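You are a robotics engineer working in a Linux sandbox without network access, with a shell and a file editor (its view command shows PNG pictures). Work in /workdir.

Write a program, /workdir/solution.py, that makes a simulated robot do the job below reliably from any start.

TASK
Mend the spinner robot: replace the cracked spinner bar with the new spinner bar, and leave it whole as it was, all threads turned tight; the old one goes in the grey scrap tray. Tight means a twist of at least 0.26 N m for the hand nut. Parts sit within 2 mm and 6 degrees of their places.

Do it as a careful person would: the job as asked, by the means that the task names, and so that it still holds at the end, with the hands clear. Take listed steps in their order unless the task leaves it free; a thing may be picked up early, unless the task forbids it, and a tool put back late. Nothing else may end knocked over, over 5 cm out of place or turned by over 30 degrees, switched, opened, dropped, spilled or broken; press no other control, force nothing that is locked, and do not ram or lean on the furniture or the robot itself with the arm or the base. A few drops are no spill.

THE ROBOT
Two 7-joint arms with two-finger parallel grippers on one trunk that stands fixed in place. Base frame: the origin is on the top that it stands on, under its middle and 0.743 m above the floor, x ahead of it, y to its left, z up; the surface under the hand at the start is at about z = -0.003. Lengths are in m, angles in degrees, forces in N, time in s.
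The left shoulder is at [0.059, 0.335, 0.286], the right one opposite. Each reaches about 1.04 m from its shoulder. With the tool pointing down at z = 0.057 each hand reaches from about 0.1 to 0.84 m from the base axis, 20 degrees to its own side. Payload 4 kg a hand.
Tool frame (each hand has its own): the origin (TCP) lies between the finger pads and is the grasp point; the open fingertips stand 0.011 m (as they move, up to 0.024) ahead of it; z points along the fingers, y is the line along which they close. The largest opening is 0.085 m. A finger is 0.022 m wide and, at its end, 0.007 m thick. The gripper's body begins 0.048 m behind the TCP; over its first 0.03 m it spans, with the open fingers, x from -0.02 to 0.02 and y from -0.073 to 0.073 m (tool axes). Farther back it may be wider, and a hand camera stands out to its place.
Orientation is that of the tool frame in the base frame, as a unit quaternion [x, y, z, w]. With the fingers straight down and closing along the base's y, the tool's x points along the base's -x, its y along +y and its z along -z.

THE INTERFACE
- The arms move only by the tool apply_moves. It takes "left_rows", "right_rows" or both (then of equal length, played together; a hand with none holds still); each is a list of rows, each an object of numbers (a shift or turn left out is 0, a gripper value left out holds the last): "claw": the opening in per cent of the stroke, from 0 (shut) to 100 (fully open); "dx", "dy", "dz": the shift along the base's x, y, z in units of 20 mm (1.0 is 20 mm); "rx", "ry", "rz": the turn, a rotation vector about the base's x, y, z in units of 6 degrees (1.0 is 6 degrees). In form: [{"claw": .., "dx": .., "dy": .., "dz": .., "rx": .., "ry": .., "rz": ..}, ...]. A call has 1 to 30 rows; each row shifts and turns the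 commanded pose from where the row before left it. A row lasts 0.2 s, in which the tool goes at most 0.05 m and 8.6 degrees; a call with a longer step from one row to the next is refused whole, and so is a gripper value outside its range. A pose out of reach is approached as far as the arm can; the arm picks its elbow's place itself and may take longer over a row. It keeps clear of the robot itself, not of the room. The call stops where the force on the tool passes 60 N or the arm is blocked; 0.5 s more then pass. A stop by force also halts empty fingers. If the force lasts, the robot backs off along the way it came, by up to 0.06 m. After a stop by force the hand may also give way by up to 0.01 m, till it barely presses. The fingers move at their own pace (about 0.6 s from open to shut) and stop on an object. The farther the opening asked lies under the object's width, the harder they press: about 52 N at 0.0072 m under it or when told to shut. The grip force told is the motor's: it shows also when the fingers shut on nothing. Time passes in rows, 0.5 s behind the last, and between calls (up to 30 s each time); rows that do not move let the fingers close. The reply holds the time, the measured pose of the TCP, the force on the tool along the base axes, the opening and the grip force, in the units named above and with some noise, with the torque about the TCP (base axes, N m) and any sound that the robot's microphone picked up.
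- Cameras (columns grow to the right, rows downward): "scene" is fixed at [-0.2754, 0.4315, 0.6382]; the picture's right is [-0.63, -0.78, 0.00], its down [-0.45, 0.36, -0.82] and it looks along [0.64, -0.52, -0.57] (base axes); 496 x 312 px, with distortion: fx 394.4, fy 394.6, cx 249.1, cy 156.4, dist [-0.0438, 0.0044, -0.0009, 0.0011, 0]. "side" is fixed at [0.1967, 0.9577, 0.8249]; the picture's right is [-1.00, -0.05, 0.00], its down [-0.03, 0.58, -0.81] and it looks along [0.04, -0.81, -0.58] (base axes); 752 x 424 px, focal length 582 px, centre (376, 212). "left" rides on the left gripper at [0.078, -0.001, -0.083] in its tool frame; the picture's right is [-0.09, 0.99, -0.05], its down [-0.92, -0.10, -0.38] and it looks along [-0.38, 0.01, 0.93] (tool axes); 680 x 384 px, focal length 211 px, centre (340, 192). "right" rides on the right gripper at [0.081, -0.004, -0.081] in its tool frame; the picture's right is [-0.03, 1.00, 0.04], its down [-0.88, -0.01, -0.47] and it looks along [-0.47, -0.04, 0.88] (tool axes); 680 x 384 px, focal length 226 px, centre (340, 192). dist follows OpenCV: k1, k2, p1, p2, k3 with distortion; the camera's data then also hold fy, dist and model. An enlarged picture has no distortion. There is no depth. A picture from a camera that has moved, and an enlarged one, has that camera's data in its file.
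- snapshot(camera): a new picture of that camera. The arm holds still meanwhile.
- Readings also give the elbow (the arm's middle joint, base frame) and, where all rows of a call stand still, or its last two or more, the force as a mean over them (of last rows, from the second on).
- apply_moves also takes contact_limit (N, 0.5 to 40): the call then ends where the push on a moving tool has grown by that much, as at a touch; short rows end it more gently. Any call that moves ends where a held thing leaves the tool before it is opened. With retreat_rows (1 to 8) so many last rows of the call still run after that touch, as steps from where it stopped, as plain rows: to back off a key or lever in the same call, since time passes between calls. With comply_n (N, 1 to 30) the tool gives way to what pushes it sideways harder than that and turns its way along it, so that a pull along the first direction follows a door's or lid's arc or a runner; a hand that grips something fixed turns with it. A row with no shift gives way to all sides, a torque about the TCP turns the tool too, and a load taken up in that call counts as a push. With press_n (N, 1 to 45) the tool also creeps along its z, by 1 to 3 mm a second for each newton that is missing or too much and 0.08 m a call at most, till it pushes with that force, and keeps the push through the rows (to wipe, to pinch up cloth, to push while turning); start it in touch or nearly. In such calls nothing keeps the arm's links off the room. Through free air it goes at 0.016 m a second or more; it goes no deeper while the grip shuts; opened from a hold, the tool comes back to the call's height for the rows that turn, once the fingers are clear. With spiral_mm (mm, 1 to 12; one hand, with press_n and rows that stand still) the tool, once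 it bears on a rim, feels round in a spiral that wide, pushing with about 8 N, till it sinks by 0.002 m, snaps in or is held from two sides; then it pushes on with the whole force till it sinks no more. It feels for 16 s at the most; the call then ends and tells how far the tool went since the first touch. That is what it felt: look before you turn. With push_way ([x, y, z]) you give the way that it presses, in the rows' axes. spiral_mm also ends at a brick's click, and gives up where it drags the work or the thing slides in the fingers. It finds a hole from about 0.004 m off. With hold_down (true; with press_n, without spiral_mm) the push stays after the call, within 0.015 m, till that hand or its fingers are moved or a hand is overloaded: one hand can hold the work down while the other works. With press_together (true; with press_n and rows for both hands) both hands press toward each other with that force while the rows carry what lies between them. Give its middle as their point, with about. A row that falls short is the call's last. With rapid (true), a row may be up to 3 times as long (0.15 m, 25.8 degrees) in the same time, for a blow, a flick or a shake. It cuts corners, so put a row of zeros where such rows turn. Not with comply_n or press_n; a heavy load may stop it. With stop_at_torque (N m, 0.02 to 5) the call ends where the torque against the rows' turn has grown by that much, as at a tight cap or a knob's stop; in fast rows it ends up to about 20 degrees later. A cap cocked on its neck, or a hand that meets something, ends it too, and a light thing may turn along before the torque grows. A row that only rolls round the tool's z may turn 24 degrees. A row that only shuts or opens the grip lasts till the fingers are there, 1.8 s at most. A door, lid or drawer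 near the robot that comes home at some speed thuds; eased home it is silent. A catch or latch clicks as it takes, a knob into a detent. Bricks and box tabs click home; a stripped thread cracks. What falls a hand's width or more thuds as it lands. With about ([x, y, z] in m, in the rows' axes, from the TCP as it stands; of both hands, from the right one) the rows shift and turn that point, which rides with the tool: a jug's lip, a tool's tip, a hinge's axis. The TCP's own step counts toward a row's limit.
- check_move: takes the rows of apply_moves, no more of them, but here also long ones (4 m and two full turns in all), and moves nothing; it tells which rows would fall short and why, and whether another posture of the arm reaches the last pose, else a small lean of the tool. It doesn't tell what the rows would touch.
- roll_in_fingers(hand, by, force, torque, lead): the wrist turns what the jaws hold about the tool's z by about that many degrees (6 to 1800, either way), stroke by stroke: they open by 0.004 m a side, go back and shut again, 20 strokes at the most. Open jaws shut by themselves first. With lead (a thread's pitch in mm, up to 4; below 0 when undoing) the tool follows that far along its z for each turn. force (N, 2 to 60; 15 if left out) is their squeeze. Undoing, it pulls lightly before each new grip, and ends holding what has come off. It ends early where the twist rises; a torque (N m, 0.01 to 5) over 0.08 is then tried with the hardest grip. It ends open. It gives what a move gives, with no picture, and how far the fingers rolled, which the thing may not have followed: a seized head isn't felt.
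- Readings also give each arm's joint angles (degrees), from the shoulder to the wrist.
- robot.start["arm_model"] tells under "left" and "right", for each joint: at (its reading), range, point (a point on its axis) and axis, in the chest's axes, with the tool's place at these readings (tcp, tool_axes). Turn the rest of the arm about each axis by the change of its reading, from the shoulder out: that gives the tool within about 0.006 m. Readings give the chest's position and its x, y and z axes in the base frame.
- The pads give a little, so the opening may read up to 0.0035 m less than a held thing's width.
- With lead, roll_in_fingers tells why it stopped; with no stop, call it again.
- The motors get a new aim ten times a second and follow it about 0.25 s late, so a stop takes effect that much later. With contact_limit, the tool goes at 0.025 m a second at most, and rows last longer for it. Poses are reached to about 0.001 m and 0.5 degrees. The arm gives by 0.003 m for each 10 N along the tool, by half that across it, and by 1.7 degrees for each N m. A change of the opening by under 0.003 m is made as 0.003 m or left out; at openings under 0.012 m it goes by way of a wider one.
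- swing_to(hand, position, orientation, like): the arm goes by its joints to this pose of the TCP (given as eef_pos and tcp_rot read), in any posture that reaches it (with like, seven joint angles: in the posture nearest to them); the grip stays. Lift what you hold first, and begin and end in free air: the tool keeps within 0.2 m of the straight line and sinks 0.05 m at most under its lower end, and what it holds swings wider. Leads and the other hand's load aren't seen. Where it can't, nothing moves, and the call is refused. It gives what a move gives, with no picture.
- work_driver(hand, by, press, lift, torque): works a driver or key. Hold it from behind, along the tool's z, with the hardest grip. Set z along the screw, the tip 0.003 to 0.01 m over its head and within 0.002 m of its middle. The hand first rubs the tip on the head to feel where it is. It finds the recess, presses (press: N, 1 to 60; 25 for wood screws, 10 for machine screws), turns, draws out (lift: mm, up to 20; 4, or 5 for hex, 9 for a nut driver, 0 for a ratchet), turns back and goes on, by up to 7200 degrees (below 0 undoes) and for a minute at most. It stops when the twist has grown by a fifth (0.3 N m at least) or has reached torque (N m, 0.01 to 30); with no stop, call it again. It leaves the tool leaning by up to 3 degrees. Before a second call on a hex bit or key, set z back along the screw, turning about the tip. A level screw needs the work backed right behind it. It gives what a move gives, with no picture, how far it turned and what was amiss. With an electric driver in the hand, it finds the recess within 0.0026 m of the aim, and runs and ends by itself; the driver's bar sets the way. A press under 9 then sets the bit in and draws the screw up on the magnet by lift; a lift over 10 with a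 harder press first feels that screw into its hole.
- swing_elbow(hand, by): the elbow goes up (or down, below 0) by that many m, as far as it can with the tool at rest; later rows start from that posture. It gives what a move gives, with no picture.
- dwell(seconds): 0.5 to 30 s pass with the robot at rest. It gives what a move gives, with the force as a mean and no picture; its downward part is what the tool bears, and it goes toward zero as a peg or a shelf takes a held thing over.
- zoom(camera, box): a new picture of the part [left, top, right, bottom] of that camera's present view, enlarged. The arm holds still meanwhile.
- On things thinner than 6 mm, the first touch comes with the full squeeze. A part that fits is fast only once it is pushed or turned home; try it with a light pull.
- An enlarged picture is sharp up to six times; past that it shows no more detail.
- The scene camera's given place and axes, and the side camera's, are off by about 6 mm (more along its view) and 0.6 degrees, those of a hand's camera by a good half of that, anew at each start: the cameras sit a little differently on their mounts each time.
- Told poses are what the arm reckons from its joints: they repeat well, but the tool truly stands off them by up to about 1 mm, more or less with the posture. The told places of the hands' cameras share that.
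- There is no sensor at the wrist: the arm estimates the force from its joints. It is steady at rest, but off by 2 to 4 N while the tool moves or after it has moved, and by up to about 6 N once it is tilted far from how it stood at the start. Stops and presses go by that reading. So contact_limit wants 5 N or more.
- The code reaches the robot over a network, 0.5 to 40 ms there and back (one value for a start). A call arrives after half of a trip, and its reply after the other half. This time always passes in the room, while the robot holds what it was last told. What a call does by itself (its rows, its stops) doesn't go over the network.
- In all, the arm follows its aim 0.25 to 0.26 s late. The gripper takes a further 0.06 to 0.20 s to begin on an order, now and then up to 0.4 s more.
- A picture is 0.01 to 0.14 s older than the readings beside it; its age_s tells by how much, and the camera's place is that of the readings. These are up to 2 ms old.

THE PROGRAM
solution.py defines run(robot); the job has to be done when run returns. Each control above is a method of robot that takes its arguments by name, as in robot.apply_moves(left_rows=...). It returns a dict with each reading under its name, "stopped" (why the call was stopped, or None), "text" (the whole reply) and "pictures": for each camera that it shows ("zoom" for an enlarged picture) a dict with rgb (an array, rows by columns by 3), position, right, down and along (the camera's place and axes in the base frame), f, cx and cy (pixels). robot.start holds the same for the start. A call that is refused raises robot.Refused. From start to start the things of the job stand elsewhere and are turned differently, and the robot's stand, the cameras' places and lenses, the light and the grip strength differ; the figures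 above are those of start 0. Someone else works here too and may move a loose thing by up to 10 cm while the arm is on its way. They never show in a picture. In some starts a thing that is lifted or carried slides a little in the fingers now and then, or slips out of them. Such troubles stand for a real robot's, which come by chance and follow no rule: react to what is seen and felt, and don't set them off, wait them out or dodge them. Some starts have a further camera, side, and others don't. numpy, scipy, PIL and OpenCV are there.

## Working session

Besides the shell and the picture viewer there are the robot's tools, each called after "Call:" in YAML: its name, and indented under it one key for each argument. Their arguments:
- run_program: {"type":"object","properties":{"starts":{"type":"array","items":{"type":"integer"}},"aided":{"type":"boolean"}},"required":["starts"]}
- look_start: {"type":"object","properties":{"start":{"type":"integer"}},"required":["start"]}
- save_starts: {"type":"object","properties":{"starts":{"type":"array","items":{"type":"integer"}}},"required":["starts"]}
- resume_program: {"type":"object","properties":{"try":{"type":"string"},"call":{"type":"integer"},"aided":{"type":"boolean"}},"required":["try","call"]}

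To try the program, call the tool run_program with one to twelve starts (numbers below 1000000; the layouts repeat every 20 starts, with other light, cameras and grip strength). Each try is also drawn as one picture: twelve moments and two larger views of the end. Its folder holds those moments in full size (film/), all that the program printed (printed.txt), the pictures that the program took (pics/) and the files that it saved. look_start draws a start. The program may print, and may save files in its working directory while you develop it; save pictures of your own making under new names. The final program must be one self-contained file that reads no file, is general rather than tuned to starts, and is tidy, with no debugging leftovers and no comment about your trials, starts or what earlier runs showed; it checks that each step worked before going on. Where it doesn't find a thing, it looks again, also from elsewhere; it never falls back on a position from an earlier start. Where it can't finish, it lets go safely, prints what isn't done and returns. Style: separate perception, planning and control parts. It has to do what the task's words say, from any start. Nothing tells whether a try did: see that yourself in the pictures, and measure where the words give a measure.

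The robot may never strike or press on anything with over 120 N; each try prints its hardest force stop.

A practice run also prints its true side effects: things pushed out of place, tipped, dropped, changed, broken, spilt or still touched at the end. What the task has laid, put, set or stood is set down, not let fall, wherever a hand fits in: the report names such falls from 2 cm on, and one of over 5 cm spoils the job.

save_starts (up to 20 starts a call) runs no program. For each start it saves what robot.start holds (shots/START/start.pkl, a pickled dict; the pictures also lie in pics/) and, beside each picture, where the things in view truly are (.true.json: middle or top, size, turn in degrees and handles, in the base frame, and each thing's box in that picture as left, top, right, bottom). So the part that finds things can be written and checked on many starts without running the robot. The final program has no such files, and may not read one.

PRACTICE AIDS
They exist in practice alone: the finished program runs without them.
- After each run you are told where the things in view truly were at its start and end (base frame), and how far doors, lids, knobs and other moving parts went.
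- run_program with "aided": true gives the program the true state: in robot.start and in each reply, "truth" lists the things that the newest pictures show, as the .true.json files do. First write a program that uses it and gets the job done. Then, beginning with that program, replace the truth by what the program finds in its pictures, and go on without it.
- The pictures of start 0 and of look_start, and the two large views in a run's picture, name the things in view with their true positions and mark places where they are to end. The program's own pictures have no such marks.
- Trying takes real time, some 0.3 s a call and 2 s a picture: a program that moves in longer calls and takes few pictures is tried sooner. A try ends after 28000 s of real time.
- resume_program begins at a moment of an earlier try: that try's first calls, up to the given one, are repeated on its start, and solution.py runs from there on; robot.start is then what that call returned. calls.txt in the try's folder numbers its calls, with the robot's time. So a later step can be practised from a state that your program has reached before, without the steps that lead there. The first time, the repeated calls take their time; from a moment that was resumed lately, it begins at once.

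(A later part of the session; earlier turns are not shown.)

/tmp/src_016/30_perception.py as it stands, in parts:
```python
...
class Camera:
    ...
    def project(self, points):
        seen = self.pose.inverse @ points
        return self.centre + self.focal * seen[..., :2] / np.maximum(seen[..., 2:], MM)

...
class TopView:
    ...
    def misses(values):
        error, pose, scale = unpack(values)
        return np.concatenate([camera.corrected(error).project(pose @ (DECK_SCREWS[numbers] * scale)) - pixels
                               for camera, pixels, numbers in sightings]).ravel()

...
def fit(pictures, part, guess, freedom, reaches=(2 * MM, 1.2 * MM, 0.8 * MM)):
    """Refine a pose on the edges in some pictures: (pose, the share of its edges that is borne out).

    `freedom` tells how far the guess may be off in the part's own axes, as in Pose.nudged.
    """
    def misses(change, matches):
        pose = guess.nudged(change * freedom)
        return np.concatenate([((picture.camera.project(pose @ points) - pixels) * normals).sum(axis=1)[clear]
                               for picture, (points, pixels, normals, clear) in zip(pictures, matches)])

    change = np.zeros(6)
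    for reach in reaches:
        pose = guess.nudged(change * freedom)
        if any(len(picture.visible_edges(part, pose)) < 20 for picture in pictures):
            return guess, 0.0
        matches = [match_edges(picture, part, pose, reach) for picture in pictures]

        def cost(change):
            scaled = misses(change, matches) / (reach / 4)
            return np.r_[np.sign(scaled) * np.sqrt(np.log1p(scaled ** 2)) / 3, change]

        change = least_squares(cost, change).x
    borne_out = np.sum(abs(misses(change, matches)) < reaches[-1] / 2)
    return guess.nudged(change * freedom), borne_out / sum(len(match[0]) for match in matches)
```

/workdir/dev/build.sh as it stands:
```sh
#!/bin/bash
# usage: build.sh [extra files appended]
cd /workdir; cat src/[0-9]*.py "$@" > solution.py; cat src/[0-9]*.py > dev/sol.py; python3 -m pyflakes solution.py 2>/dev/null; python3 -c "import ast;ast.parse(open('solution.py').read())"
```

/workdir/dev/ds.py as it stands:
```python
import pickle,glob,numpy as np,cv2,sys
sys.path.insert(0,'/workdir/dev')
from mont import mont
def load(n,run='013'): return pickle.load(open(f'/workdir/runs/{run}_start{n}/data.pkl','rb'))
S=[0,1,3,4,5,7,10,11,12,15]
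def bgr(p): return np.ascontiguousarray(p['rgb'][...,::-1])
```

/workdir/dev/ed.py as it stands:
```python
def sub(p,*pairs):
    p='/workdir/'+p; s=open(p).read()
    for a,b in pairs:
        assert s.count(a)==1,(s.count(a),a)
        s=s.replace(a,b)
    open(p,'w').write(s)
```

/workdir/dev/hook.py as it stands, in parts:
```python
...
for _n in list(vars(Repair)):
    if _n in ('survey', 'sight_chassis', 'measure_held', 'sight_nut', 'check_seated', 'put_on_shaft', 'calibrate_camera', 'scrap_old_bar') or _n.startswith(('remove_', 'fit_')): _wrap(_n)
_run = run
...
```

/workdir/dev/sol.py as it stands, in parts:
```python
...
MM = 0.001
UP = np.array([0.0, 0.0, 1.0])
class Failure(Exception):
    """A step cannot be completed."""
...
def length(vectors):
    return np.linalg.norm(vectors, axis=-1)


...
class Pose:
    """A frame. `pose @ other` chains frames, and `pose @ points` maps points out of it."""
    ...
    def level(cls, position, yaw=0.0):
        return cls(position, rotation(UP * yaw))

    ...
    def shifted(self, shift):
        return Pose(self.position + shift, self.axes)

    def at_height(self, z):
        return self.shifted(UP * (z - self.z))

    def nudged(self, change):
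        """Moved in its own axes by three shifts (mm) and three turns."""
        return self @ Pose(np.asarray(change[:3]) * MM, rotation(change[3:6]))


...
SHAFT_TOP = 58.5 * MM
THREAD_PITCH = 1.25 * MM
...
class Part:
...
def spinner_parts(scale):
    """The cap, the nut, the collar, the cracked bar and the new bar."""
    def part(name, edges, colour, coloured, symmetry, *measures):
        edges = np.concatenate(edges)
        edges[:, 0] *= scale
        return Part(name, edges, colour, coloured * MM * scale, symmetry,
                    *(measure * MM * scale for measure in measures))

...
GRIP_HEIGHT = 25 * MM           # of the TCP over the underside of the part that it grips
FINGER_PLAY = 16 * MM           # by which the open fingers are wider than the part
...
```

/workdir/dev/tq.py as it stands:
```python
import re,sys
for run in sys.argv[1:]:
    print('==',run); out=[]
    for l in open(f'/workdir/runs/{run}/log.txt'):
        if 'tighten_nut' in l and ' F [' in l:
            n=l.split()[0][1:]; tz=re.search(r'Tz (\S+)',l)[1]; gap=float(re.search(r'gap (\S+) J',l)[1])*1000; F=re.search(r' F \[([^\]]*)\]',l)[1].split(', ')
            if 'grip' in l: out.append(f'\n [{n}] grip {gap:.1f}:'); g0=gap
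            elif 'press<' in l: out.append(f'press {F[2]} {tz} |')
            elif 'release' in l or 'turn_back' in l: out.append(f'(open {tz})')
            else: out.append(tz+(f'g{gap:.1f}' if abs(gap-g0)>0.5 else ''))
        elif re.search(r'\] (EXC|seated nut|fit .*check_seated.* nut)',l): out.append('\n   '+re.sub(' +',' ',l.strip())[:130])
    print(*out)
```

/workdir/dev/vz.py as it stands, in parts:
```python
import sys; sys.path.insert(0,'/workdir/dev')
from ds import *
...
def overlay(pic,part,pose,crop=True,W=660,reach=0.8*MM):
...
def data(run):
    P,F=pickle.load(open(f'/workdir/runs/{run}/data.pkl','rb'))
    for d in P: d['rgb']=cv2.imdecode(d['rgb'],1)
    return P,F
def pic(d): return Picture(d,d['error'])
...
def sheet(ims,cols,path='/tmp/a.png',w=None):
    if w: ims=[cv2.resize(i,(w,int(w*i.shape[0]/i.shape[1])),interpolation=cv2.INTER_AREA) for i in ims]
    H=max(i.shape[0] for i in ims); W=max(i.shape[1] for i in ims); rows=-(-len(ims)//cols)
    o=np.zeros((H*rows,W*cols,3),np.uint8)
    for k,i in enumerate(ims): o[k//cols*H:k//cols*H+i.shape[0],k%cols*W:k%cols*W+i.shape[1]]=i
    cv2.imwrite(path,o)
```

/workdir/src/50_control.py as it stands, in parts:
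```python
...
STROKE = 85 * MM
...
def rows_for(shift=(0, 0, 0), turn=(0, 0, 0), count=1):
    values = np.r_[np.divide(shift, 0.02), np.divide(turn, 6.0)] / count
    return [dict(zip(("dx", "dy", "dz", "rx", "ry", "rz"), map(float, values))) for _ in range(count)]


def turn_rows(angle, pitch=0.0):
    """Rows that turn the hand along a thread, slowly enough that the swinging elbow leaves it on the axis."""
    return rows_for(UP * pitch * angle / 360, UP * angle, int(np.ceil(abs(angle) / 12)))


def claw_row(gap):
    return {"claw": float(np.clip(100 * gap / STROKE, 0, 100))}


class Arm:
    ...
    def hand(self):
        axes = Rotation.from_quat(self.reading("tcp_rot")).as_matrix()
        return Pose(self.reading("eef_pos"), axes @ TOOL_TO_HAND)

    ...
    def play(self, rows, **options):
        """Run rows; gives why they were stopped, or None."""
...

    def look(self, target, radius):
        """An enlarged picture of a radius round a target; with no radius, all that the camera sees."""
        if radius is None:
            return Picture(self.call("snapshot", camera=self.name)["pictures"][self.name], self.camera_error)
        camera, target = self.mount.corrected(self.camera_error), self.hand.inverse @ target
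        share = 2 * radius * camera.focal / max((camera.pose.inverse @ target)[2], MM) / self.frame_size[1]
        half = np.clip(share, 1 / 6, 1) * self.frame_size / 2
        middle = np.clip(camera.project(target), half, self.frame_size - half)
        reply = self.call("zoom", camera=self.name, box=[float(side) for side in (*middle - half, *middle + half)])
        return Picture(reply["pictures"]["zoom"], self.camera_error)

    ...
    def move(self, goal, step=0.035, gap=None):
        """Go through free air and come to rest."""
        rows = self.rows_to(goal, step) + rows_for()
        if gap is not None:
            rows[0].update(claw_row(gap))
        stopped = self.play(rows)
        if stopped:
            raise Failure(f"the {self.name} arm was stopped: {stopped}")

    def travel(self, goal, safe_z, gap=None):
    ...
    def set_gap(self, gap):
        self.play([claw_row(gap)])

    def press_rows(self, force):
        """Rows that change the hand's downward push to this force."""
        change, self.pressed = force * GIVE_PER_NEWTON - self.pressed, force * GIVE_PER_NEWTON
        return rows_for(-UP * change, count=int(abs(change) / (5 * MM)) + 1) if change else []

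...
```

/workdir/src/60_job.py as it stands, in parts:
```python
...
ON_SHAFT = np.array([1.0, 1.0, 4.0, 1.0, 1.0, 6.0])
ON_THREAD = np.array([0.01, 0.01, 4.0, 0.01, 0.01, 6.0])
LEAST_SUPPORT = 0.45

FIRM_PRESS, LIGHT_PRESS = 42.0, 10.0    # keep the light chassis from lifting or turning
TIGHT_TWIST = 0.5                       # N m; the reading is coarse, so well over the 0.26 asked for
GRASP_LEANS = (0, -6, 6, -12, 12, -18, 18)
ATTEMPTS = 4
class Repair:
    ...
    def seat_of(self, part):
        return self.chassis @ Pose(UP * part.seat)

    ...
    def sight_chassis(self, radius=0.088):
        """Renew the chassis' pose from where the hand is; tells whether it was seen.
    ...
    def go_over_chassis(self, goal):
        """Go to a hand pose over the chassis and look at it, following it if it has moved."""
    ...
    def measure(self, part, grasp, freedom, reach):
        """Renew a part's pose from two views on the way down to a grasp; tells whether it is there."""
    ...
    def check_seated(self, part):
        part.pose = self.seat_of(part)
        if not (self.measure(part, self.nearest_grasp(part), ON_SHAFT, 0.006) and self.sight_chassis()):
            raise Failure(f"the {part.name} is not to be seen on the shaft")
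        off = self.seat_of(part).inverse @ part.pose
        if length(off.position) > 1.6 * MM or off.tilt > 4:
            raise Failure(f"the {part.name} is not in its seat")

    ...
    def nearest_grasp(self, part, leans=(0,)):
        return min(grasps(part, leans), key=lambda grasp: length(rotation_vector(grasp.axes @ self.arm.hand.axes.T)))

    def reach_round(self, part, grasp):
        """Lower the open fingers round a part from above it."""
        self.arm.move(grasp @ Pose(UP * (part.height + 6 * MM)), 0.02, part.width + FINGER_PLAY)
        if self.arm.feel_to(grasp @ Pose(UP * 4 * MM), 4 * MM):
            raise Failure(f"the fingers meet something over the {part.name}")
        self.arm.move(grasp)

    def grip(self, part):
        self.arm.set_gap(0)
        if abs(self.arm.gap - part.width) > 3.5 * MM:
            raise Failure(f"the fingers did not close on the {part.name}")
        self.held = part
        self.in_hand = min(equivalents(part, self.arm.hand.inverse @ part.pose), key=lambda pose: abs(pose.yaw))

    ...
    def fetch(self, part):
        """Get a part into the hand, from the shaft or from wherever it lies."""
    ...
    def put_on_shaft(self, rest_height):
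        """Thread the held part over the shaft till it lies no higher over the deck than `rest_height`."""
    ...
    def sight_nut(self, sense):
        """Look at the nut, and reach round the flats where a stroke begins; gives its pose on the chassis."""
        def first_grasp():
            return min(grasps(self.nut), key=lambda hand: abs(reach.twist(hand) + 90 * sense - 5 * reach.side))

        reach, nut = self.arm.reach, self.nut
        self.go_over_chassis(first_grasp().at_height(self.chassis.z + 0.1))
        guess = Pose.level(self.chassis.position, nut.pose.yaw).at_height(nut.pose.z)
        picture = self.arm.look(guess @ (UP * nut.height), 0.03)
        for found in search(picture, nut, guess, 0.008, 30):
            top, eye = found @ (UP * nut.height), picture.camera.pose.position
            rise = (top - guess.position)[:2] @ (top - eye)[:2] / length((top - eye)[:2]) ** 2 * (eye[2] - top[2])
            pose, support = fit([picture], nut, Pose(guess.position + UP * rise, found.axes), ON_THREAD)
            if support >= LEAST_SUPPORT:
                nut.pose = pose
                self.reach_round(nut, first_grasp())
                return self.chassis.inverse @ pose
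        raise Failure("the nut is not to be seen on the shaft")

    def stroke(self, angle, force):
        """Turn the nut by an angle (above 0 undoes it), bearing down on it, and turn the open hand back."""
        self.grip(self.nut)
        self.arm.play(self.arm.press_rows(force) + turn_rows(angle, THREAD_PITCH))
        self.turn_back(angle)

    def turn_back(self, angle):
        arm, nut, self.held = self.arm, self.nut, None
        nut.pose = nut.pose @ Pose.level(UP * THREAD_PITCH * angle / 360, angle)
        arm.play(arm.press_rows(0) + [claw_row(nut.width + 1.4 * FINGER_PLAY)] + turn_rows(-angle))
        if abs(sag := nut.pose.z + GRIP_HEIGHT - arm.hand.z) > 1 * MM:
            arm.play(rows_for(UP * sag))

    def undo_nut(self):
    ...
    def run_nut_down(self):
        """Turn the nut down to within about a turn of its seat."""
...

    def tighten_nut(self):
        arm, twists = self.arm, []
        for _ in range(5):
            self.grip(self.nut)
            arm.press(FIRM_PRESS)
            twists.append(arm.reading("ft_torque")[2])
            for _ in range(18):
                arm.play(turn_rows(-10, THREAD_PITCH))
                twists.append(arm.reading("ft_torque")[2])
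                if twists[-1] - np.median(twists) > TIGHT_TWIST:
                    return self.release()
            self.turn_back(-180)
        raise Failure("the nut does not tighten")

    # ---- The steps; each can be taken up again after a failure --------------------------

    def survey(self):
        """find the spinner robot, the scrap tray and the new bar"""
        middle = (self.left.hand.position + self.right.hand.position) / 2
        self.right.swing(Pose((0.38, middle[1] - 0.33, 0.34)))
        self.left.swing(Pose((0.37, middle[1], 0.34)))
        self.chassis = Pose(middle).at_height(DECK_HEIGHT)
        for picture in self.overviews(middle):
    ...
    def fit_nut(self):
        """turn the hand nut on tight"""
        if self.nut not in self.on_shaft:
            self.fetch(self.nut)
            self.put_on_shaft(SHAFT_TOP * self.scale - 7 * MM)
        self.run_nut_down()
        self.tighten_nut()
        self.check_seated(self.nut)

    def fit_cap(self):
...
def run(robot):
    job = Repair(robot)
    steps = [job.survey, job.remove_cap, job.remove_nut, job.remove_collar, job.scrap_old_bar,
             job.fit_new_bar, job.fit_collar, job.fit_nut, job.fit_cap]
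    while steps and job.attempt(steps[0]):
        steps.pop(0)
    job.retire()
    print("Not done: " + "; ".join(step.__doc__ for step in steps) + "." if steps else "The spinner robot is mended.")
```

```bash
cd /workdir && cat > /tmp/e.py <<'E'
import sys; sys.path.insert(0,'/workdir/dev')
from ed import sub
sub('src/30_perception.py',
('''    borne_out = np.sum(abs(misses(change, matches)) < reaches[-1] / 2)
    return guess.nudged(change * freedom), borne_out / sum(len(match[0]) for match in matches)
''','''    support = min(np.sum(abs(miss) < reaches[-1] / 2) / len(match[0])
                  for miss, match in zip(misses(change, matches), matches))
    return guess.nudged(change * freedom), support
'''),
('''        return np.concatenate([((picture.camera.project(pose @ points) - pixels) * normals).sum(axis=1)[clear]
                               for picture, (points, pixels, normals, clear) in zip(pictures, matches)])
''','''        return [((picture.camera.project(pose @ points) - pixels) * normals).sum(axis=1)[clear]
                for picture, (points, pixels, normals, clear) in zip(pictures, matches)]
'''),
('scaled = misses(change, matches) / (reach / 4)','scaled = np.concatenate(misses(change, matches)) / (reach / 4)'),
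('(pose, the share of its edges that is borne out)','(pose, the least share of edges that they bear out)'))
sub('src/50_control.py',
('''    def look(self, target, radius):''','''    def play_through(self, rows):
        if stopped := self.play(rows):
            raise Failure(f"the {self.name} arm was stopped: {stopped}")

    def look(self, target, radius):'''),
('''        stopped = self.play(rows)
        if stopped:
            raise Failure(f"the {self.name} arm was stopped: {stopped}")
''','''        self.play_through(rows)
'''))
sub('src/60_job.py',
('LEAST_SUPPORT = 0.45','LEAST_SUPPORT = 0.5'),
('''TIGHT_TWIST = 0.5                       # N m; the reading is coarse, so well over the 0.26 asked for
''','''SOFT_BITE = 3 * MM                      # by which the opening lies under a part's width in a soft grip
STROKE_DEPTH = 6 * MM                   # by which the fingers reach lower to turn the nut than to carry it
'''),
('''        part.pose = self.seat_of(part)
        if not (self.measure(part, self.nearest_grasp(part), ON_SHAFT, 0.006) and self.sight_chassis()):
            raise Failure(f"the {part.name} is not to be seen on the shaft")
        off = self.seat_of(part).inverse @ part.pose
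        if length(off.position) > 1.6 * MM or off.tilt > 4:
''','''        self.go_over_chassis(self.arm.hand.at_height(self.safe_z))
        part.pose = self.seat_of(part)
        if not self.measure(part, self.nearest_grasp(part), ON_SHAFT, 0.006):
            raise Failure(f"the {part.name} is not to be seen on the shaft")
        off = self.seat_of(part).inverse @ part.pose
        if abs(off.z) > 2 * MM or length(off.position) > 3.5 * MM or off.tilt > 5:
'''),
('''    def grip(self, part):
        self.arm.set_gap(0)
        if abs(self.arm.gap - part.width) > 3.5 * MM:
''','''    def grip(self, part, firmly=True):
        self.arm.play([claw_row(part.width - SOFT_BITE)] + [claw_row(0)] * firmly)
        if abs(self.arm.gap - part.width) > 2.5 * MM:
'''),
('''                self.reach_round(nut, first_grasp())
''','''                self.reach_round(nut, first_grasp().shifted(-UP * STROKE_DEPTH))
'''),
('''        self.arm.move(grasp @ Pose(UP * (part.height + 6 * MM)), 0.02, part.width + FINGER_PLAY)
''','''        over = part.pose.z + GRIP_HEIGHT + part.height + 6 * MM - grasp.z
        self.arm.move(grasp @ Pose(UP * over), 0.02, part.width + FINGER_PLAY)
'''),
('''        """Turn the nut by an angle (above 0 undoes it), bearing down on it, and turn the open hand back."""
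        self.grip(self.nut)
        self.arm.play(self.arm.press_rows(force) + turn_rows(angle, THREAD_PITCH))
        self.turn_back(angle)

    def turn_back(self, angle):
        arm, nut, self.held = self.arm, self.nut, None
        nut.pose = nut.pose @ Pose.level(UP * THREAD_PITCH * angle / 360, angle)
        arm.play(arm.press_rows(0) + [claw_row(nut.width + 1.4 * FINGER_PLAY)] + turn_rows(-angle))
        if abs(sag := nut.pose.z + GRIP_HEIGHT - arm.hand.z) > 1 * MM:
            arm.play(rows_for(UP * sag))
''','''        """Turn the nut by an angle (above 0 undoes it), bearing down on it."""
        self.grip(self.nut, firmly=force == FIRM_PRESS)
        self.arm.play_through(self.arm.press_rows(force) + turn_rows(angle, THREAD_PITCH))
        self.turn_back(angle)

    def turn_back(self, angle):
        """Let go of the nut after a stroke, and get ready for the next."""
        arm, nut, self.held = self.arm, self.nut, None
        nut.pose = nut.pose @ Pose.level(UP * THREAD_PITCH * angle / 360, angle)
        arm.play_through(arm.press_rows(0) + [claw_row(STROKE)] + turn_rows(-angle) + rows_for())
        seen = self.sight_chassis()
        off = arm.hand.inverse @ self.nearest_grasp(nut).shifted(-UP * STROKE_DEPTH)
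        if not seen or length(off.position[:2]) > 4 * MM or abs(off.yaw) > 8:
            self.sight_nut(np.sign(angle))
        elif abs(off.z) > 1 * MM:
            arm.play(rows_for(UP * off.z))
'''),
('''                if twists[-1] - np.median(twists) > TIGHT_TWIST:
''','''                if is_tight(twists):
'''),
('''                arm.play(turn_rows(-10, THREAD_PITCH))
''','''                arm.play_through(turn_rows(-10, THREAD_PITCH))
'''),
('''    def tighten_nut(self):
        arm, twists = self.arm, []
        for _ in range(5):
''','''    def tighten_nut(self):
        """turn the hand nut tight"""
        arm, twists = self.arm, []
        self.run_nut_down()
        for _ in range(5):
'''),
('''        """turn the hand nut on tight"""
        if self.nut not in self.on_shaft:
            self.fetch(self.nut)
            self.put_on_shaft(SHAFT_TOP * self.scale - 7 * MM)
        self.run_nut_down()
        self.tighten_nut()
        self.check_seated(self.nut)
''','''        """put the hand nut back"""
        self.fetch(self.nut)
        self.put_on_shaft(SHAFT_TOP * self.scale - 7 * MM)

@@TIGHTEN@@
    def check_nut(self):
        """see that the hand nut is down"""
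        self.check_seated(self.nut)
'''),
('job.fit_nut, job.fit_cap]','job.fit_nut, job.tighten_nut, job.check_nut, job.fit_cap]'))
s=open('/workdir/src/60_job.py').read()
a=s.index('    def tighten_nut'); b=s.index('    # ---- The steps')
t=s[a:b]; s=(s[:a]+s[b:]).replace('@@TIGHTEN@@\n',t); open('/workdir/src/60_job.py','w').write(s)
open('/workdir/src/35_perception2.py','a').write('''
# ---- The nut's tightness --------------------------------------------------------------

def is_tight(twists):
    """Whether twists (N m), read at rest and then every ten degrees, have risen well over the 0.26 asked for.

    The reading is coarse and has an offset, so the last three count together, over those of the free nut.
    """
    free = twists[:1]
    for twist in twists[1:-3]:
        if twist - np.median(free) < 0.3:
            free.append(twist)
    return np.minimum(np.subtract(twists[-3:], np.median(free)), 0.55).sum() > 0.85

''')
E
python3 /tmp/e.py && sed -i "s/'scrap_old_bar')/'scrap_old_bar', 'tighten_nut')/" dev/hook.py && dev/build.sh dev/hook.py && tail -22 src/35_perception2.py; grep -n "def tighten_nut" -A18 src/60_job.py
```

```text
        core = view.depth_inside(dark) > 0.014
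        for region in view.regions(view.depth_inside(~core) <= 0.014, 0.01):
            pose, long, wide = enclosing_rectangle(view.points[region])
            fill = region.sum() * view.cell ** 2 / ((long + view.cell) * (wide + view.cell))
            if 0.16 < long < 0.26 and 0.07 < wide < 0.12 and fill > best_fill:
                best, best_fill = scrap_tray(pose.at_height(centre[2]), long, wide), fill
    return best


# ---- The nut's tightness --------------------------------------------------------------

def is_tight(twists):
    """Whether twists (N m), read at rest and then every ten degrees, have risen well over the 0.26 asked for.

    The reading is coarse and has an offset, so the last three count together, over those of the free nut.
    """
    free = twists[:1]
    for twist in twists[1:-3]:
        if twist - np.median(free) < 0.3:
            free.append(twist)
    return np.minimum(np.subtract(twists[-3:], np.median(free)), 0.55).sum() > 0.85

495:    def tighten_nut(self):
496-        """turn the hand nut tight"""
497-        arm, twists = self.arm, []
498-        self.run_nut_down()
499-        for _ in range(5):
500-            self.grip(self.nut)
501-            arm.press(FIRM_PRESS)
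502-            twists.append(arm.reading("ft_torque")[2])
503-            for _ in range(18):
504-                arm.play_through(turn_rows(-10, THREAD_PITCH))
505-                twists.append(arm.reading("ft_torque")[2])
506-                if is_tight(twists):
507-                    return self.release()
508-            self.turn_back(-180)
509-        raise Failure("the nut does not tighten")
510-
511-    def check_nut(self):
512-        """see that the hand nut is down"""
513-        self.check_seated(self.nut)
```

```bash
cd /workdir && cat > /tmp/e.py <<'E'
import sys; sys.path.insert(0,'/workdir/dev')
from ed import sub
sub('src/35_perception2.py',
('''over those of the free nut.
''','''over those of the free nut;
    the fewer there are of these, the more it takes.
'''),
('0.55).sum() > 0.85','0.55).sum() > 0.8 + 0.45 / len(free)'))
E
python3 /tmp/e.py && dev/build.sh dev/hook.py
```

```text
(no output)
```

Call:
run_program:
  starts: [1,10,11,12,13,14,15,16]
  aided: true

```text
start 1: the program ran to its end; ended at 689 s after 488 calls; force stops 0; side effects: none; picture: runs/022_start1/film.png
truly, at the start (base frame, m): 
truly, at the end (base frame, m): 
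The spinner robot is mended.

start 10: the program ran to its end; ended at 724 s after 503 calls; force stops 0; side effects: none; picture: runs/022_start10/film.png
truly, at the start (base frame, m): spinner robot middle [0.383, 0.224, 0.049], turned -107.0 degrees; new spinner bar middle [0.265, 0.25, 0.009], turned -91.0 degrees; clamp collar middle [0.387, 0.223, 0.066], turned -107.0 degrees; hand nut middle [0.387, 0.223, 0.079], turned -107.0 degrees; shaft cap middle [0.387, 0.223, 0.096], turned -107.0 degrees; cracked spinner bar middle [0.387, 0.223, 0.057], turned -107.0 degrees; grey scrap tray top [0.396, -0.042, 0.006], turned 78.0 degrees; scrap tray middle [0.396, -0.042, 0.015], turned 78.0 degrees; spinner robot leaflet middle [0.592, 0.14, 0.126], turned -91.0 degrees; spinner work board middle [0.348, 0.144, -0.002], turned -90.0 degrees; masking tape roll middle [0.589, 0.701, 0.005], turned -142.0 degrees
truly, at the end (base frame, m): spinner robot middle [0.384, 0.227, 0.049], turned -107.0 degrees; new spinner bar middle [0.389, 0.226, 0.057], turned -107.0 degrees; clamp collar middle [0.389, 0.225, 0.066], turned -105.0 degrees; hand nut middle [0.389, 0.226, 0.079], turned 145.0 degrees; shaft cap middle [0.389, 0.226, 0.096], turned 167.0 degrees; cracked spinner bar middle [0.398, -0.038, 0.013], turned -103.0 degrees; grey scrap tray top [0.397, -0.042, 0.006], turned 78.0 degrees; spinner work board middle [0.35, 0.144, -0.002], turned -90.0 degrees; spinner robot leaflet middle [0.592, 0.14, 0.126], turned -91.0 degrees; scrap tray middle [0.397, -0.042, 0.015], turned 78.0 degrees
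The spinner robot is mended.

start 11: the program ran to its end; ended at 754 s after 517 calls; force stops 0; side effects: none; picture: runs/022_start11/film.png
truly, at the start (base frame, m): spinner robot middle [0.369, 0.106, 0.053], turned -78.0 degrees; new spinner bar middle [0.307, 0.32, 0.012], turned 47.0 degrees; clamp collar middle [0.373, 0.107, 0.072], turned -78.0 degrees; hand nut middle [0.373, 0.107, 0.084], turned -78.0 degrees; shaft cap middle [0.373, 0.107, 0.102], turned -78.0 degrees; cracked spinner bar middle [0.373, 0.107, 0.062], turned -78.0 degrees; grey scrap tray top [0.399, -0.102, 0.009], turned 79.0 degrees; scrap tray middle [0.399, -0.102, 0.018], turned 79.0 degrees; spinner work board middle [0.357, 0.094, 0.0], turned -94.0 degrees; spinner robot leaflet middle [0.612, 0.074, 0.129], turned -99.0 degrees; insulating tape roll middle [0.702, 0.619, 0.006], turned -64.0 degrees
truly, at the end (base frame, m): spinner robot middle [0.372, 0.104, 0.053], turned -79.0 degrees; new spinner bar middle [0.377, 0.105, 0.062], turned 101.0 degrees; clamp collar middle [0.376, 0.105, 0.072], turned -70.0 degrees; hand nut middle [0.376, 0.105, 0.084], turned -27.0 degrees; shaft cap middle [0.376, 0.105, 0.102], turned -138.0 degrees; cracked spinner bar middle [0.401, -0.1, 0.016], turned -101.0 degrees; grey scrap tray top [0.401, -0.103, 0.009], turned 79.0 degrees; spinner work board middle [0.359, 0.093, 0.0], turned -94.0 degrees; spinner robot leaflet middle [0.612, 0.074, 0.129], turned -99.0 degrees; scrap tray middle [0.401, -0.103, 0.018], turned 79.0 degrees; grease tin middle [0.587, -0.425, 0.015], turned -113.0 degrees
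The spinner robot is mended.

start 12: the program ran to its end; ended at 688 s after 485 calls; force stops 0; side effects: none; picture: runs/022_start12/film.png
truly, at the start (base frame, m): 
truly, at the end (base frame, m): spinner robot middle [0.373, 0.135, 0.052], turned -86.0 degrees; new spinner bar middle [0.378, 0.135, 0.061], turned 94.0 degrees; clamp collar middle [0.378, 0.136, 0.07], turned -86.0 degrees; hand nut middle [0.378, 0.135, 0.083], turned 135.0 degrees; shaft cap middle [0.378, 0.135, 0.101], turned -179.0 degrees; cracked spinner bar middle [0.373, -0.162, 0.014], turned -90.0 degrees; grey scrap tray top [0.372, -0.166, 0.007], turned 90.0 degrees; spinner work board middle [0.315, 0.033, -0.002], turned -90.0 degrees; spinner robot leaflet middle [0.589, 0.026, 0.127], turned -86.0 degrees; scrap tray middle [0.372, -0.166, 0.015], turned 90.0 degrees; grease tin middle [0.641, -0.41, 0.011], turned 64.0 degrees
The spinner robot is mended.

start 13: the program ran to its end; ended at 774 s after 533 calls; force stops 0; side effects: none; picture: runs/022_start13/film.png
truly, at the start (base frame, m): spinner robot middle [0.355, 0.003, 0.051], turned -76.0 degrees; new spinner bar middle [0.204, 0.235, 0.008], turned 80.0 degrees; clamp collar middle [0.36, 0.004, 0.07], turned -76.0 degrees; hand nut middle [0.36, 0.004, 0.083], turned -76.0 degrees; shaft cap middle [0.36, 0.004, 0.101], turned -76.0 degrees; cracked spinner bar middle [0.36, 0.004, 0.06], turned -76.0 degrees; grey scrap tray top [0.378, -0.24, 0.004], turned 90.0 degrees; spinner robot leaflet middle [0.549, -0.111, 0.124], turned -92.0 degrees; scrap tray middle [0.378, -0.24, 0.014], turned 90.0 degrees; spinner work board middle [0.316,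 -0.045, -0.004], turned -92.0 degrees; insulating tape roll middle [0.615, 0.427, 0.0], turned -46.0 degrees; masking tape roll middle [0.563, 0.536, 0.002], turned -141.0 degrees
truly, at the end (base frame, m): spinner robot middle [0.358, 0.001, 0.051], turned -77.0 degrees; new spinner bar middle [0.362, 0.002, 0.06], turned 103.0 degrees; clamp collar middle [0.362, 0.002, 0.069], turned -78.0 degrees; hand nut middle [0.363, 0.002, 0.083], turned -84.0 degrees; shaft cap middle [0.363, 0.002, 0.101], turned -18.0 degrees; cracked spinner bar middle [0.384, -0.238, 0.012], turned -90.0 degrees; grey scrap tray top [0.379, -0.241, 0.004], turned 90.0 degrees; spinner work board middle [0.318, -0.046, -0.004], turned -92.0 degrees; spinner robot leaflet middle [0.549, -0.111, 0.124], turned -92.0 degrees; scrap tray middle [0.379, -0.241, 0.014], turned 90.0 degrees; grease tin middle [0.615, -0.501, 0.009], turned -103.0 degrees; battery charger middle [0.535, -0.649, 0.01], turned -115.0 degrees
The spinner robot is mended.

start 14: the program ran to its end; ended at 713 s after 484 calls; force stops 0; side effects: none; picture: runs/022_start14/film.png
truly, at the start (base frame, m): spinner robot middle [0.299, -0.013, 0.046], turned -82.0 degrees; new spinner bar middle [0.322, 0.226, 0.006], turned 29.0 degrees; clamp collar middle [0.303, -0.012, 0.064], turned -82.0 degrees; hand nut middle [0.303, -0.012, 0.077], turned -82.0 degrees; shaft cap middle [0.303, -0.012, 0.095], turned -82.0 degrees; cracked spinner bar middle [0.303, -0.012, 0.055], turned -82.0 degrees; grey scrap tray top [0.362, -0.205, 0.002], turned 108.0 degrees; spinner robot leaflet middle [0.596, 0.012, 0.123], turned -94.0 degrees; scrap tray middle [0.362, -0.205, 0.011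], turned 108.0 degrees; spinner work board middle [0.326, -0.004, -0.006], turned -91.0 degrees; grease tin middle [0.615, -0.557, 0.007], turned -37.0 degrees
truly, at the end (base frame, m): spinner robot middle [0.299, -0.015, 0.046], turned -85.0 degrees; new spinner bar middle [0.304, -0.015, 0.055], turned 95.0 degrees; clamp collar middle [0.303, -0.015, 0.064], turned -89.0 degrees; hand nut middle [0.304, -0.015, 0.077], turned 17.0 degrees; shaft cap middle [0.304, -0.015, 0.095], turned 8.0 degrees; cracked spinner bar middle [0.364, -0.204, 0.01], turned -72.0 degrees; grey scrap tray top [0.362, -0.206, 0.002], turned 108.0 degrees; spinner work board middle [0.327, -0.005, -0.006], turned -91.0 degrees; scrap tray middle [0.362, -0.206, 0.011], turned 108.0 degrees; spinner robot leaflet middle [0.596, 0.012, 0.123], turned -94.0 degrees; battery charger middle [0.539, -0.649, 0.009], turned -144.0 degrees; grease tin middle [0.615, -0.557, 0.007], turned -37.0 degrees
The spinner robot is mended.

start 15: the program ran to its end; ended at 642 s after 448 calls; force stops 0; side effects: none; picture: runs/022_start15/film.png
truly, at the start (base frame, m): spinner robot middle [0.396, 0.091, 0.052], turned -91.0 degrees; new spinner bar middle [0.31, 0.356, 0.01], turned 12.0 degrees; clamp collar middle [0.4, 0.091, 0.07], turned -91.0 degrees; hand nut middle [0.4, 0.091, 0.083], turned -91.0 degrees; shaft cap middle [0.4, 0.091, 0.101], turned -91.0 degrees; cracked spinner bar middle [0.4, 0.091, 0.06], turned -91.0 degrees; grey scrap tray top [0.393, -0.144, 0.007], turned 86.0 degrees; insulating tape roll middle [0.687, 0.534, 0.003], turned -139.0 degrees; scrap tray middle [0.393, -0.144, 0.016], turned 86.0 degrees; spinner robot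 leaflet middle [0.614, 0.028, 0.127], turned -97.0 degrees; spinner work board middle [0.344, 0.074, -0.002], turned -95.0 degrees; masking tape roll middle [0.667, 0.642, 0.006], turned -50.0 degrees
truly, at the end (base frame, m): spinner robot middle [0.397, 0.091, 0.052], turned -91.0 degrees; new spinner bar middle [0.402, 0.091, 0.06], turned -91.0 degrees; clamp collar middle [0.402, 0.091, 0.07], turned -92.0 degrees; hand nut middle [0.402, 0.091, 0.083], turned -180.0 degrees; shaft cap middle [0.402, 0.091, 0.101], turned -30.0 degrees; cracked spinner bar middle [0.395, -0.142, 0.014], turned -94.0 degrees; grey scrap tray top [0.394, -0.145, 0.007], turned 86.0 degrees; spinner work board middle [0.345, 0.073, -0.002], turned -95.0 degrees; spinner robot leaflet middle [0.614, 0.028, 0.127], turned -97.0 degrees; scrap tray middle [0.394, -0.145, 0.016], turned 86.0 degrees; grease tin middle [0.607, -0.404, 0.01], turned -111.0 degrees; battery charger middle [0.608, -0.571, 0.013], turned -99.0 degrees
The spinner robot is mended.

start 16: the program ran to its end; ended at 745 s after 514 calls; force stops 0; side effects: none; picture: runs/022_start16/film.png
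truly, at the start (base frame, m): spinner robot middle [0.329, 0.087, 0.053], turned -121.0 degrees; new spinner bar middle [0.25, 0.282, 0.01], turned -103.0 degrees; clamp collar middle [0.333, 0.085, 0.072], turned -121.0 degrees; hand nut middle [0.333, 0.085, 0.085], turned -121.0 degrees; shaft cap middle [0.333, 0.085, 0.104], turned -121.0 degrees; cracked spinner bar middle [0.333, 0.085, 0.062], turned -121.0 degrees; grey scrap tray top [0.362, -0.162, 0.006], turned 104.0 degrees; spinner robot leaflet middle [0.596, -0.083, 0.126], turned -97.0 degrees; scrap tray middle [0.362, -0.162, 0.015], turned 104.0 degrees; spinner work board middle [0.323, 0.029, -0.002], turned -94.0 degrees; insulating tape roll middle [0.65, 0.432, 0.003], turned -94.0 degrees
truly, at the end (base frame, m): spinner robot middle [0.33, 0.086, 0.053], turned -121.0 degrees; new spinner bar middle [0.335, 0.083, 0.062], turned -121.0 degrees; clamp collar middle [0.334, 0.084, 0.072], turned -116.0 degrees; hand nut middle [0.334, 0.083, 0.085], turned 40.0 degrees; shaft cap middle [0.334, 0.083, 0.104], turned 85.0 degrees; cracked spinner bar middle [0.364, -0.161, 0.014], turned -74.0 degrees; grey scrap tray top [0.362, -0.163, 0.006], turned 104.0 degrees; spinner work board middle [0.323, 0.028, -0.002], turned -94.0 degrees; scrap tray middle [0.362, -0.163, 0.015], turned 104.0 degrees; spinner robot leaflet middle [0.596, -0.083, 0.126], turned -97.0 degrees
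The spinner robot is mended.
```

```bash
cd /workdir; python3 dev/stats.py 022; python3 dev/tq.py 022_start{1,10,11,12,13,14,15,16} | grep -B1 "fit measure" | grep grip | sed -E 's/.*(( \S+){12})$/\1/'; grep -c "nut \[" runs/022_*/log.txt | head -0; for r in runs/022_*; do echo $r $(grep -c "sight_nut<turn_back" $r/log.txt); done
```

```text
held shift cap 16 [0.17 0.21 0.6  1.4  2.71]
held shift collar 16 [0.1  0.29 0.61 0.97 1.18]
held shift cracked bar 16 [0.14 0.32 0.71 1.82 2.82]
held shift new bar 8 [0.59 0.63 0.69 0.86 1.04]
held shift nut 16 [0.47 0.52 0.81 1.1  3.48]
held tilt cap 16 [0.14 0.14 0.51 5.41 5.5 ]
held tilt collar 16 [0.1  0.14 0.43 0.85 0.95]
held tilt cracked bar 16 [0.14 0.14 0.38 0.59 0.9 ]
held tilt new bar 8 [ 0.22  0.29  0.59  8.31 12.3 ]
held tilt nut 16 [0.2  0.26 1.13 1.35 1.41]
put xy cap 8 [0.1  0.17 0.31 0.5  0.51]
put xy collar 8 [0.2  0.22 0.48 0.6  0.73]
put xy new bar 8 [0.14 0.39 0.57 1.   1.02]
put xy nut 8 [0.14 0.2  0.54 0.9  0.91]
put z cap 8 [0.7  0.77 1.1  1.36 1.5 ]
put z collar 8 [0.1  0.1  0.35 0.6  0.6 ]
put z new bar 8 [-0.3  -0.23  0.15  0.73  0.8 ]
put z nut 8 [4.2  6.02 7.15 8.47 9.1 ]
seated xy cap 8 [0.1  0.13 0.47 0.74 0.78]
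seated xy collar 8 [0.32 0.32 0.55 0.86 1.22]
seated xy new bar 8 [0.22 0.32 0.54 1.01 1.2 ]
seated xy nut 8 [0.22 0.32 0.47 0.8  0.89]
seated z cap 8 [-0.9  -0.55  0.6   1.19  1.4 ]
seated z collar 8 [-0.1   0.11  0.4   0.96  1.1 ]
seated z new bar 8 [-0.2  -0.06  0.25  0.66  0.8 ]
seated z nut 8 [0.   0.21 0.55 1.23 1.3 ]
sup measure/check_seated cap 16 [0.82 0.91 0.96 1.   1.  ]
sup measure/check_seated collar 16 [0.79 0.81 0.85 0.87 0.88]
sup measure/check_seated new bar 16 [0.77 0.8  0.84 0.89 0.89]
sup measure/check_seated nut 16 [0.82 0.86 0.92 0.98 1.  ]
sup measure/locate cap 16 [0.86 0.91 0.98 1.   1.  ]
sup measure/locate collar 16 [0.98 0.99 1.   1.   1.  ]
sup measure/locate new bar 16 [0.73 0.74 0.85 0.9  0.93]
sup measure/locate nut 16 [0.95 0.96 0.99 1.   1.  ]
sup measure_held cap 16 [0.81 0.84 0.87 0.9  0.95]
sup measure_held collar 16 [0.88 0.88 0.92 0.94 0.95]
sup measure_held cracked bar 16 [0.53 0.71 0.81 0.9  0.92]
sup measure_held new bar 8 [0.71 0.79 0.85 0.91 0.92]
sup measure_held nut 16 [0.76 0.8  0.84 0.88 0.88]
sup sight_nut nut 90 [0.57 0.83 0.87 0.92 0.99]
 [422] grip 32.9: press 33.8 0.21 | 0.24 0.18 0.22 0.17 0.17 0.19 0.19 0.22 0.25 0.21 0.27 0.36 0.59 0.94 (open 0.21) 
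 [434] grip 29.9: press 40.5 -0.1 | -0.14 -0.05 -0.14 -0.02 -0.18 0.0 -0.2 -0.19 -0.1 -0.05 -0.06 -0.14 -0.1 -0.06 0.04 0.55 0.56 (open -0.11) 
 [453] grip 31.1: press 36.9 -0.13 | -0.18 -0.07 -0.08 -0.13 -0.08 -0.1 -0.1 -0.11 -0.18 -0.04 0.14 0.25 0.39 (open -0.02) 
 [421] grip 31.5: press 40.0 -0.07 | 0.04 0.0 0.01 0.09 0.05 0.02 -0.11 -0.16 -0.01 -0.01 0.07 0.29 0.4 0.73 (open -0.03) 
 [474] grip 32.4: press 34.2 0.01 | -0.1 0.04 -0.13 0.11 0.24 0.19 0.44 (open -0.15) 
 [418] grip 30.8: press 36.4 0.12 | 0.17 0.12 -0.01 0.12 0.06 0.0 0.06 0.02 0.0 -0.07 0.08 0.17 0.46 0.49 (open 0.01) 
 [388] grip 31.6: press 32.7 0.06 | -0.16 0.03 -0.07 0.04 -0.01 0.01 0.24 0.23 0.6 (open 0.19) 
 [453] grip 32.4: press 38.5 -0.06 | -0.03 -0.08 -0.1 -0.21 -0.01 0.08 0.3 0.47 (open -0.14) 
runs/022_start1 1
runs/022_start10 1
runs/022_start11 1
runs/022_start12 1
runs/022_start13 1
runs/022_start14 1
runs/022_start15 1
runs/022_start16 1
```

View /workdir/runs/022_start1/film.png

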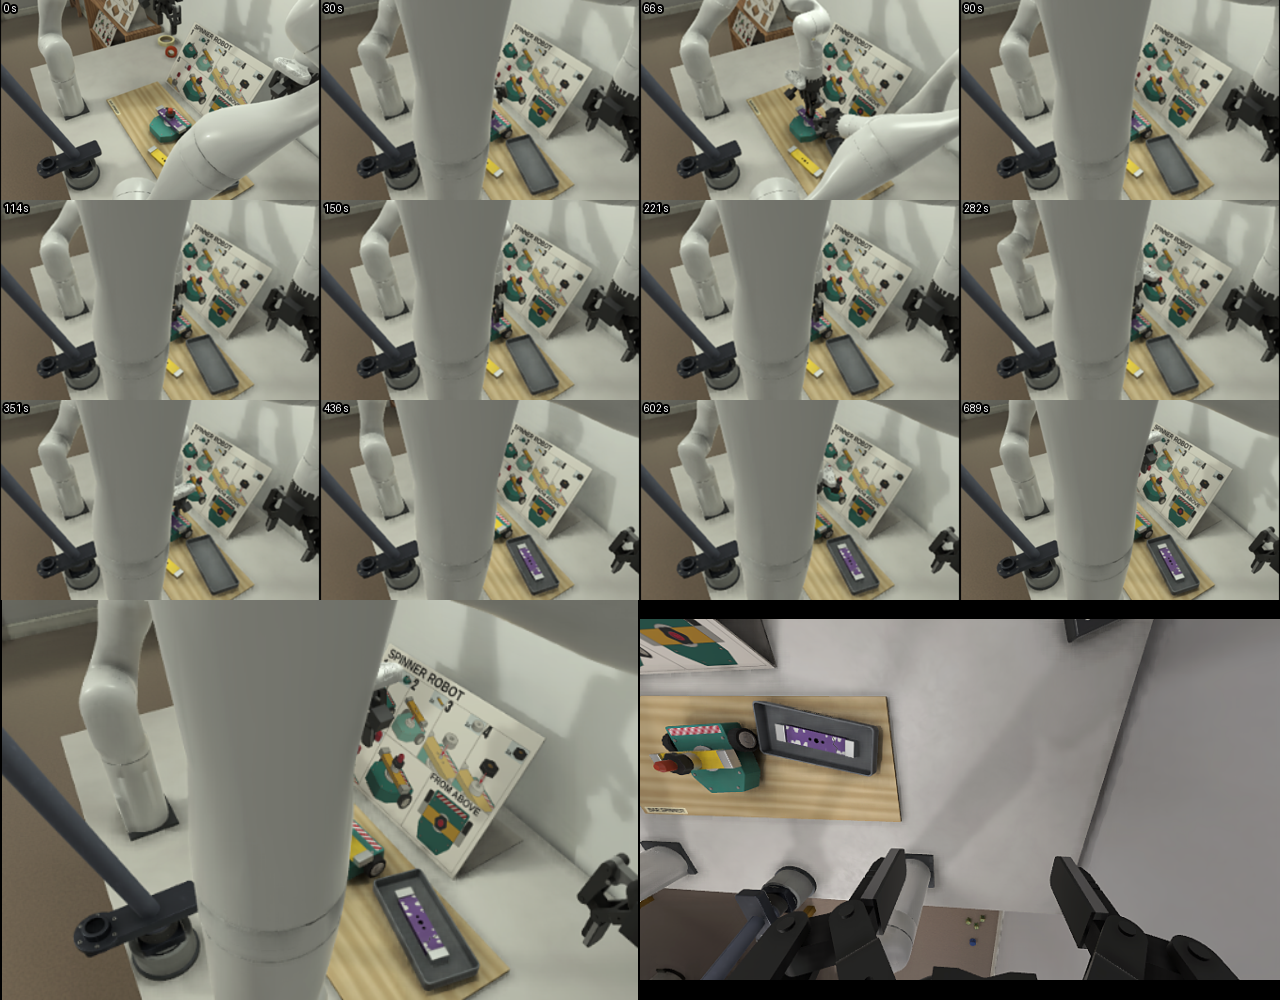

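```bash
cd /workdir && cat > dev/weak.py <<'E'
import sys,glob; sys.path.insert(0,'/workdir/dev')
from vz import *
items=[]
for pre in sys.argv[2:]:
  for r in sorted(glob.glob(f'/workdir/runs/{pre}*')):
    run=r.split('/')[-1]; P,F=data(run); best={}
    for f in F:
        k=(tuple(f['pics']),f['part'])
        if k not in best or f['support']>best[k]['support']: best[k]=f
    for f in best.values():
        if f['support']<0.72: items.append((f['support'],run,f,P[f['pics'][-1]]))
items.sort(key=lambda t:t[0]); ims=[]
for s,run,f,d in items[:int(sys.argv[1])]:
    part=[p for p in spinner_parts(d['scale']) if p.name==f['part']][0]
    print(f'{s:.2f}',run,d['n'],f['part'],f['who'])
    im=overlay(pic(d),part,Pose(*f['pose']),W=480); cv2.putText(im,f'{run} {d["n"]} {s:.2f}',(5,20),0,0.6,(0,0,255),2); ims.append(im)
if ims: sheet(ims,3)
E
python3 dev/weak.py 6 022
```

```text
0.53 022_start16 246 cracked bar measure_held<scrap_old_bar<attempt
0.57 022_start1 149 nut sight_nut<undo_nut<remove_nut<attempt
0.68 022_start16 242 cracked bar measure_held<draw_off_shaft<fetch<scrap_old_bar
0.71 022_start16 289 new bar measure_held<put_on_shaft<fit_new_bar<attempt
```

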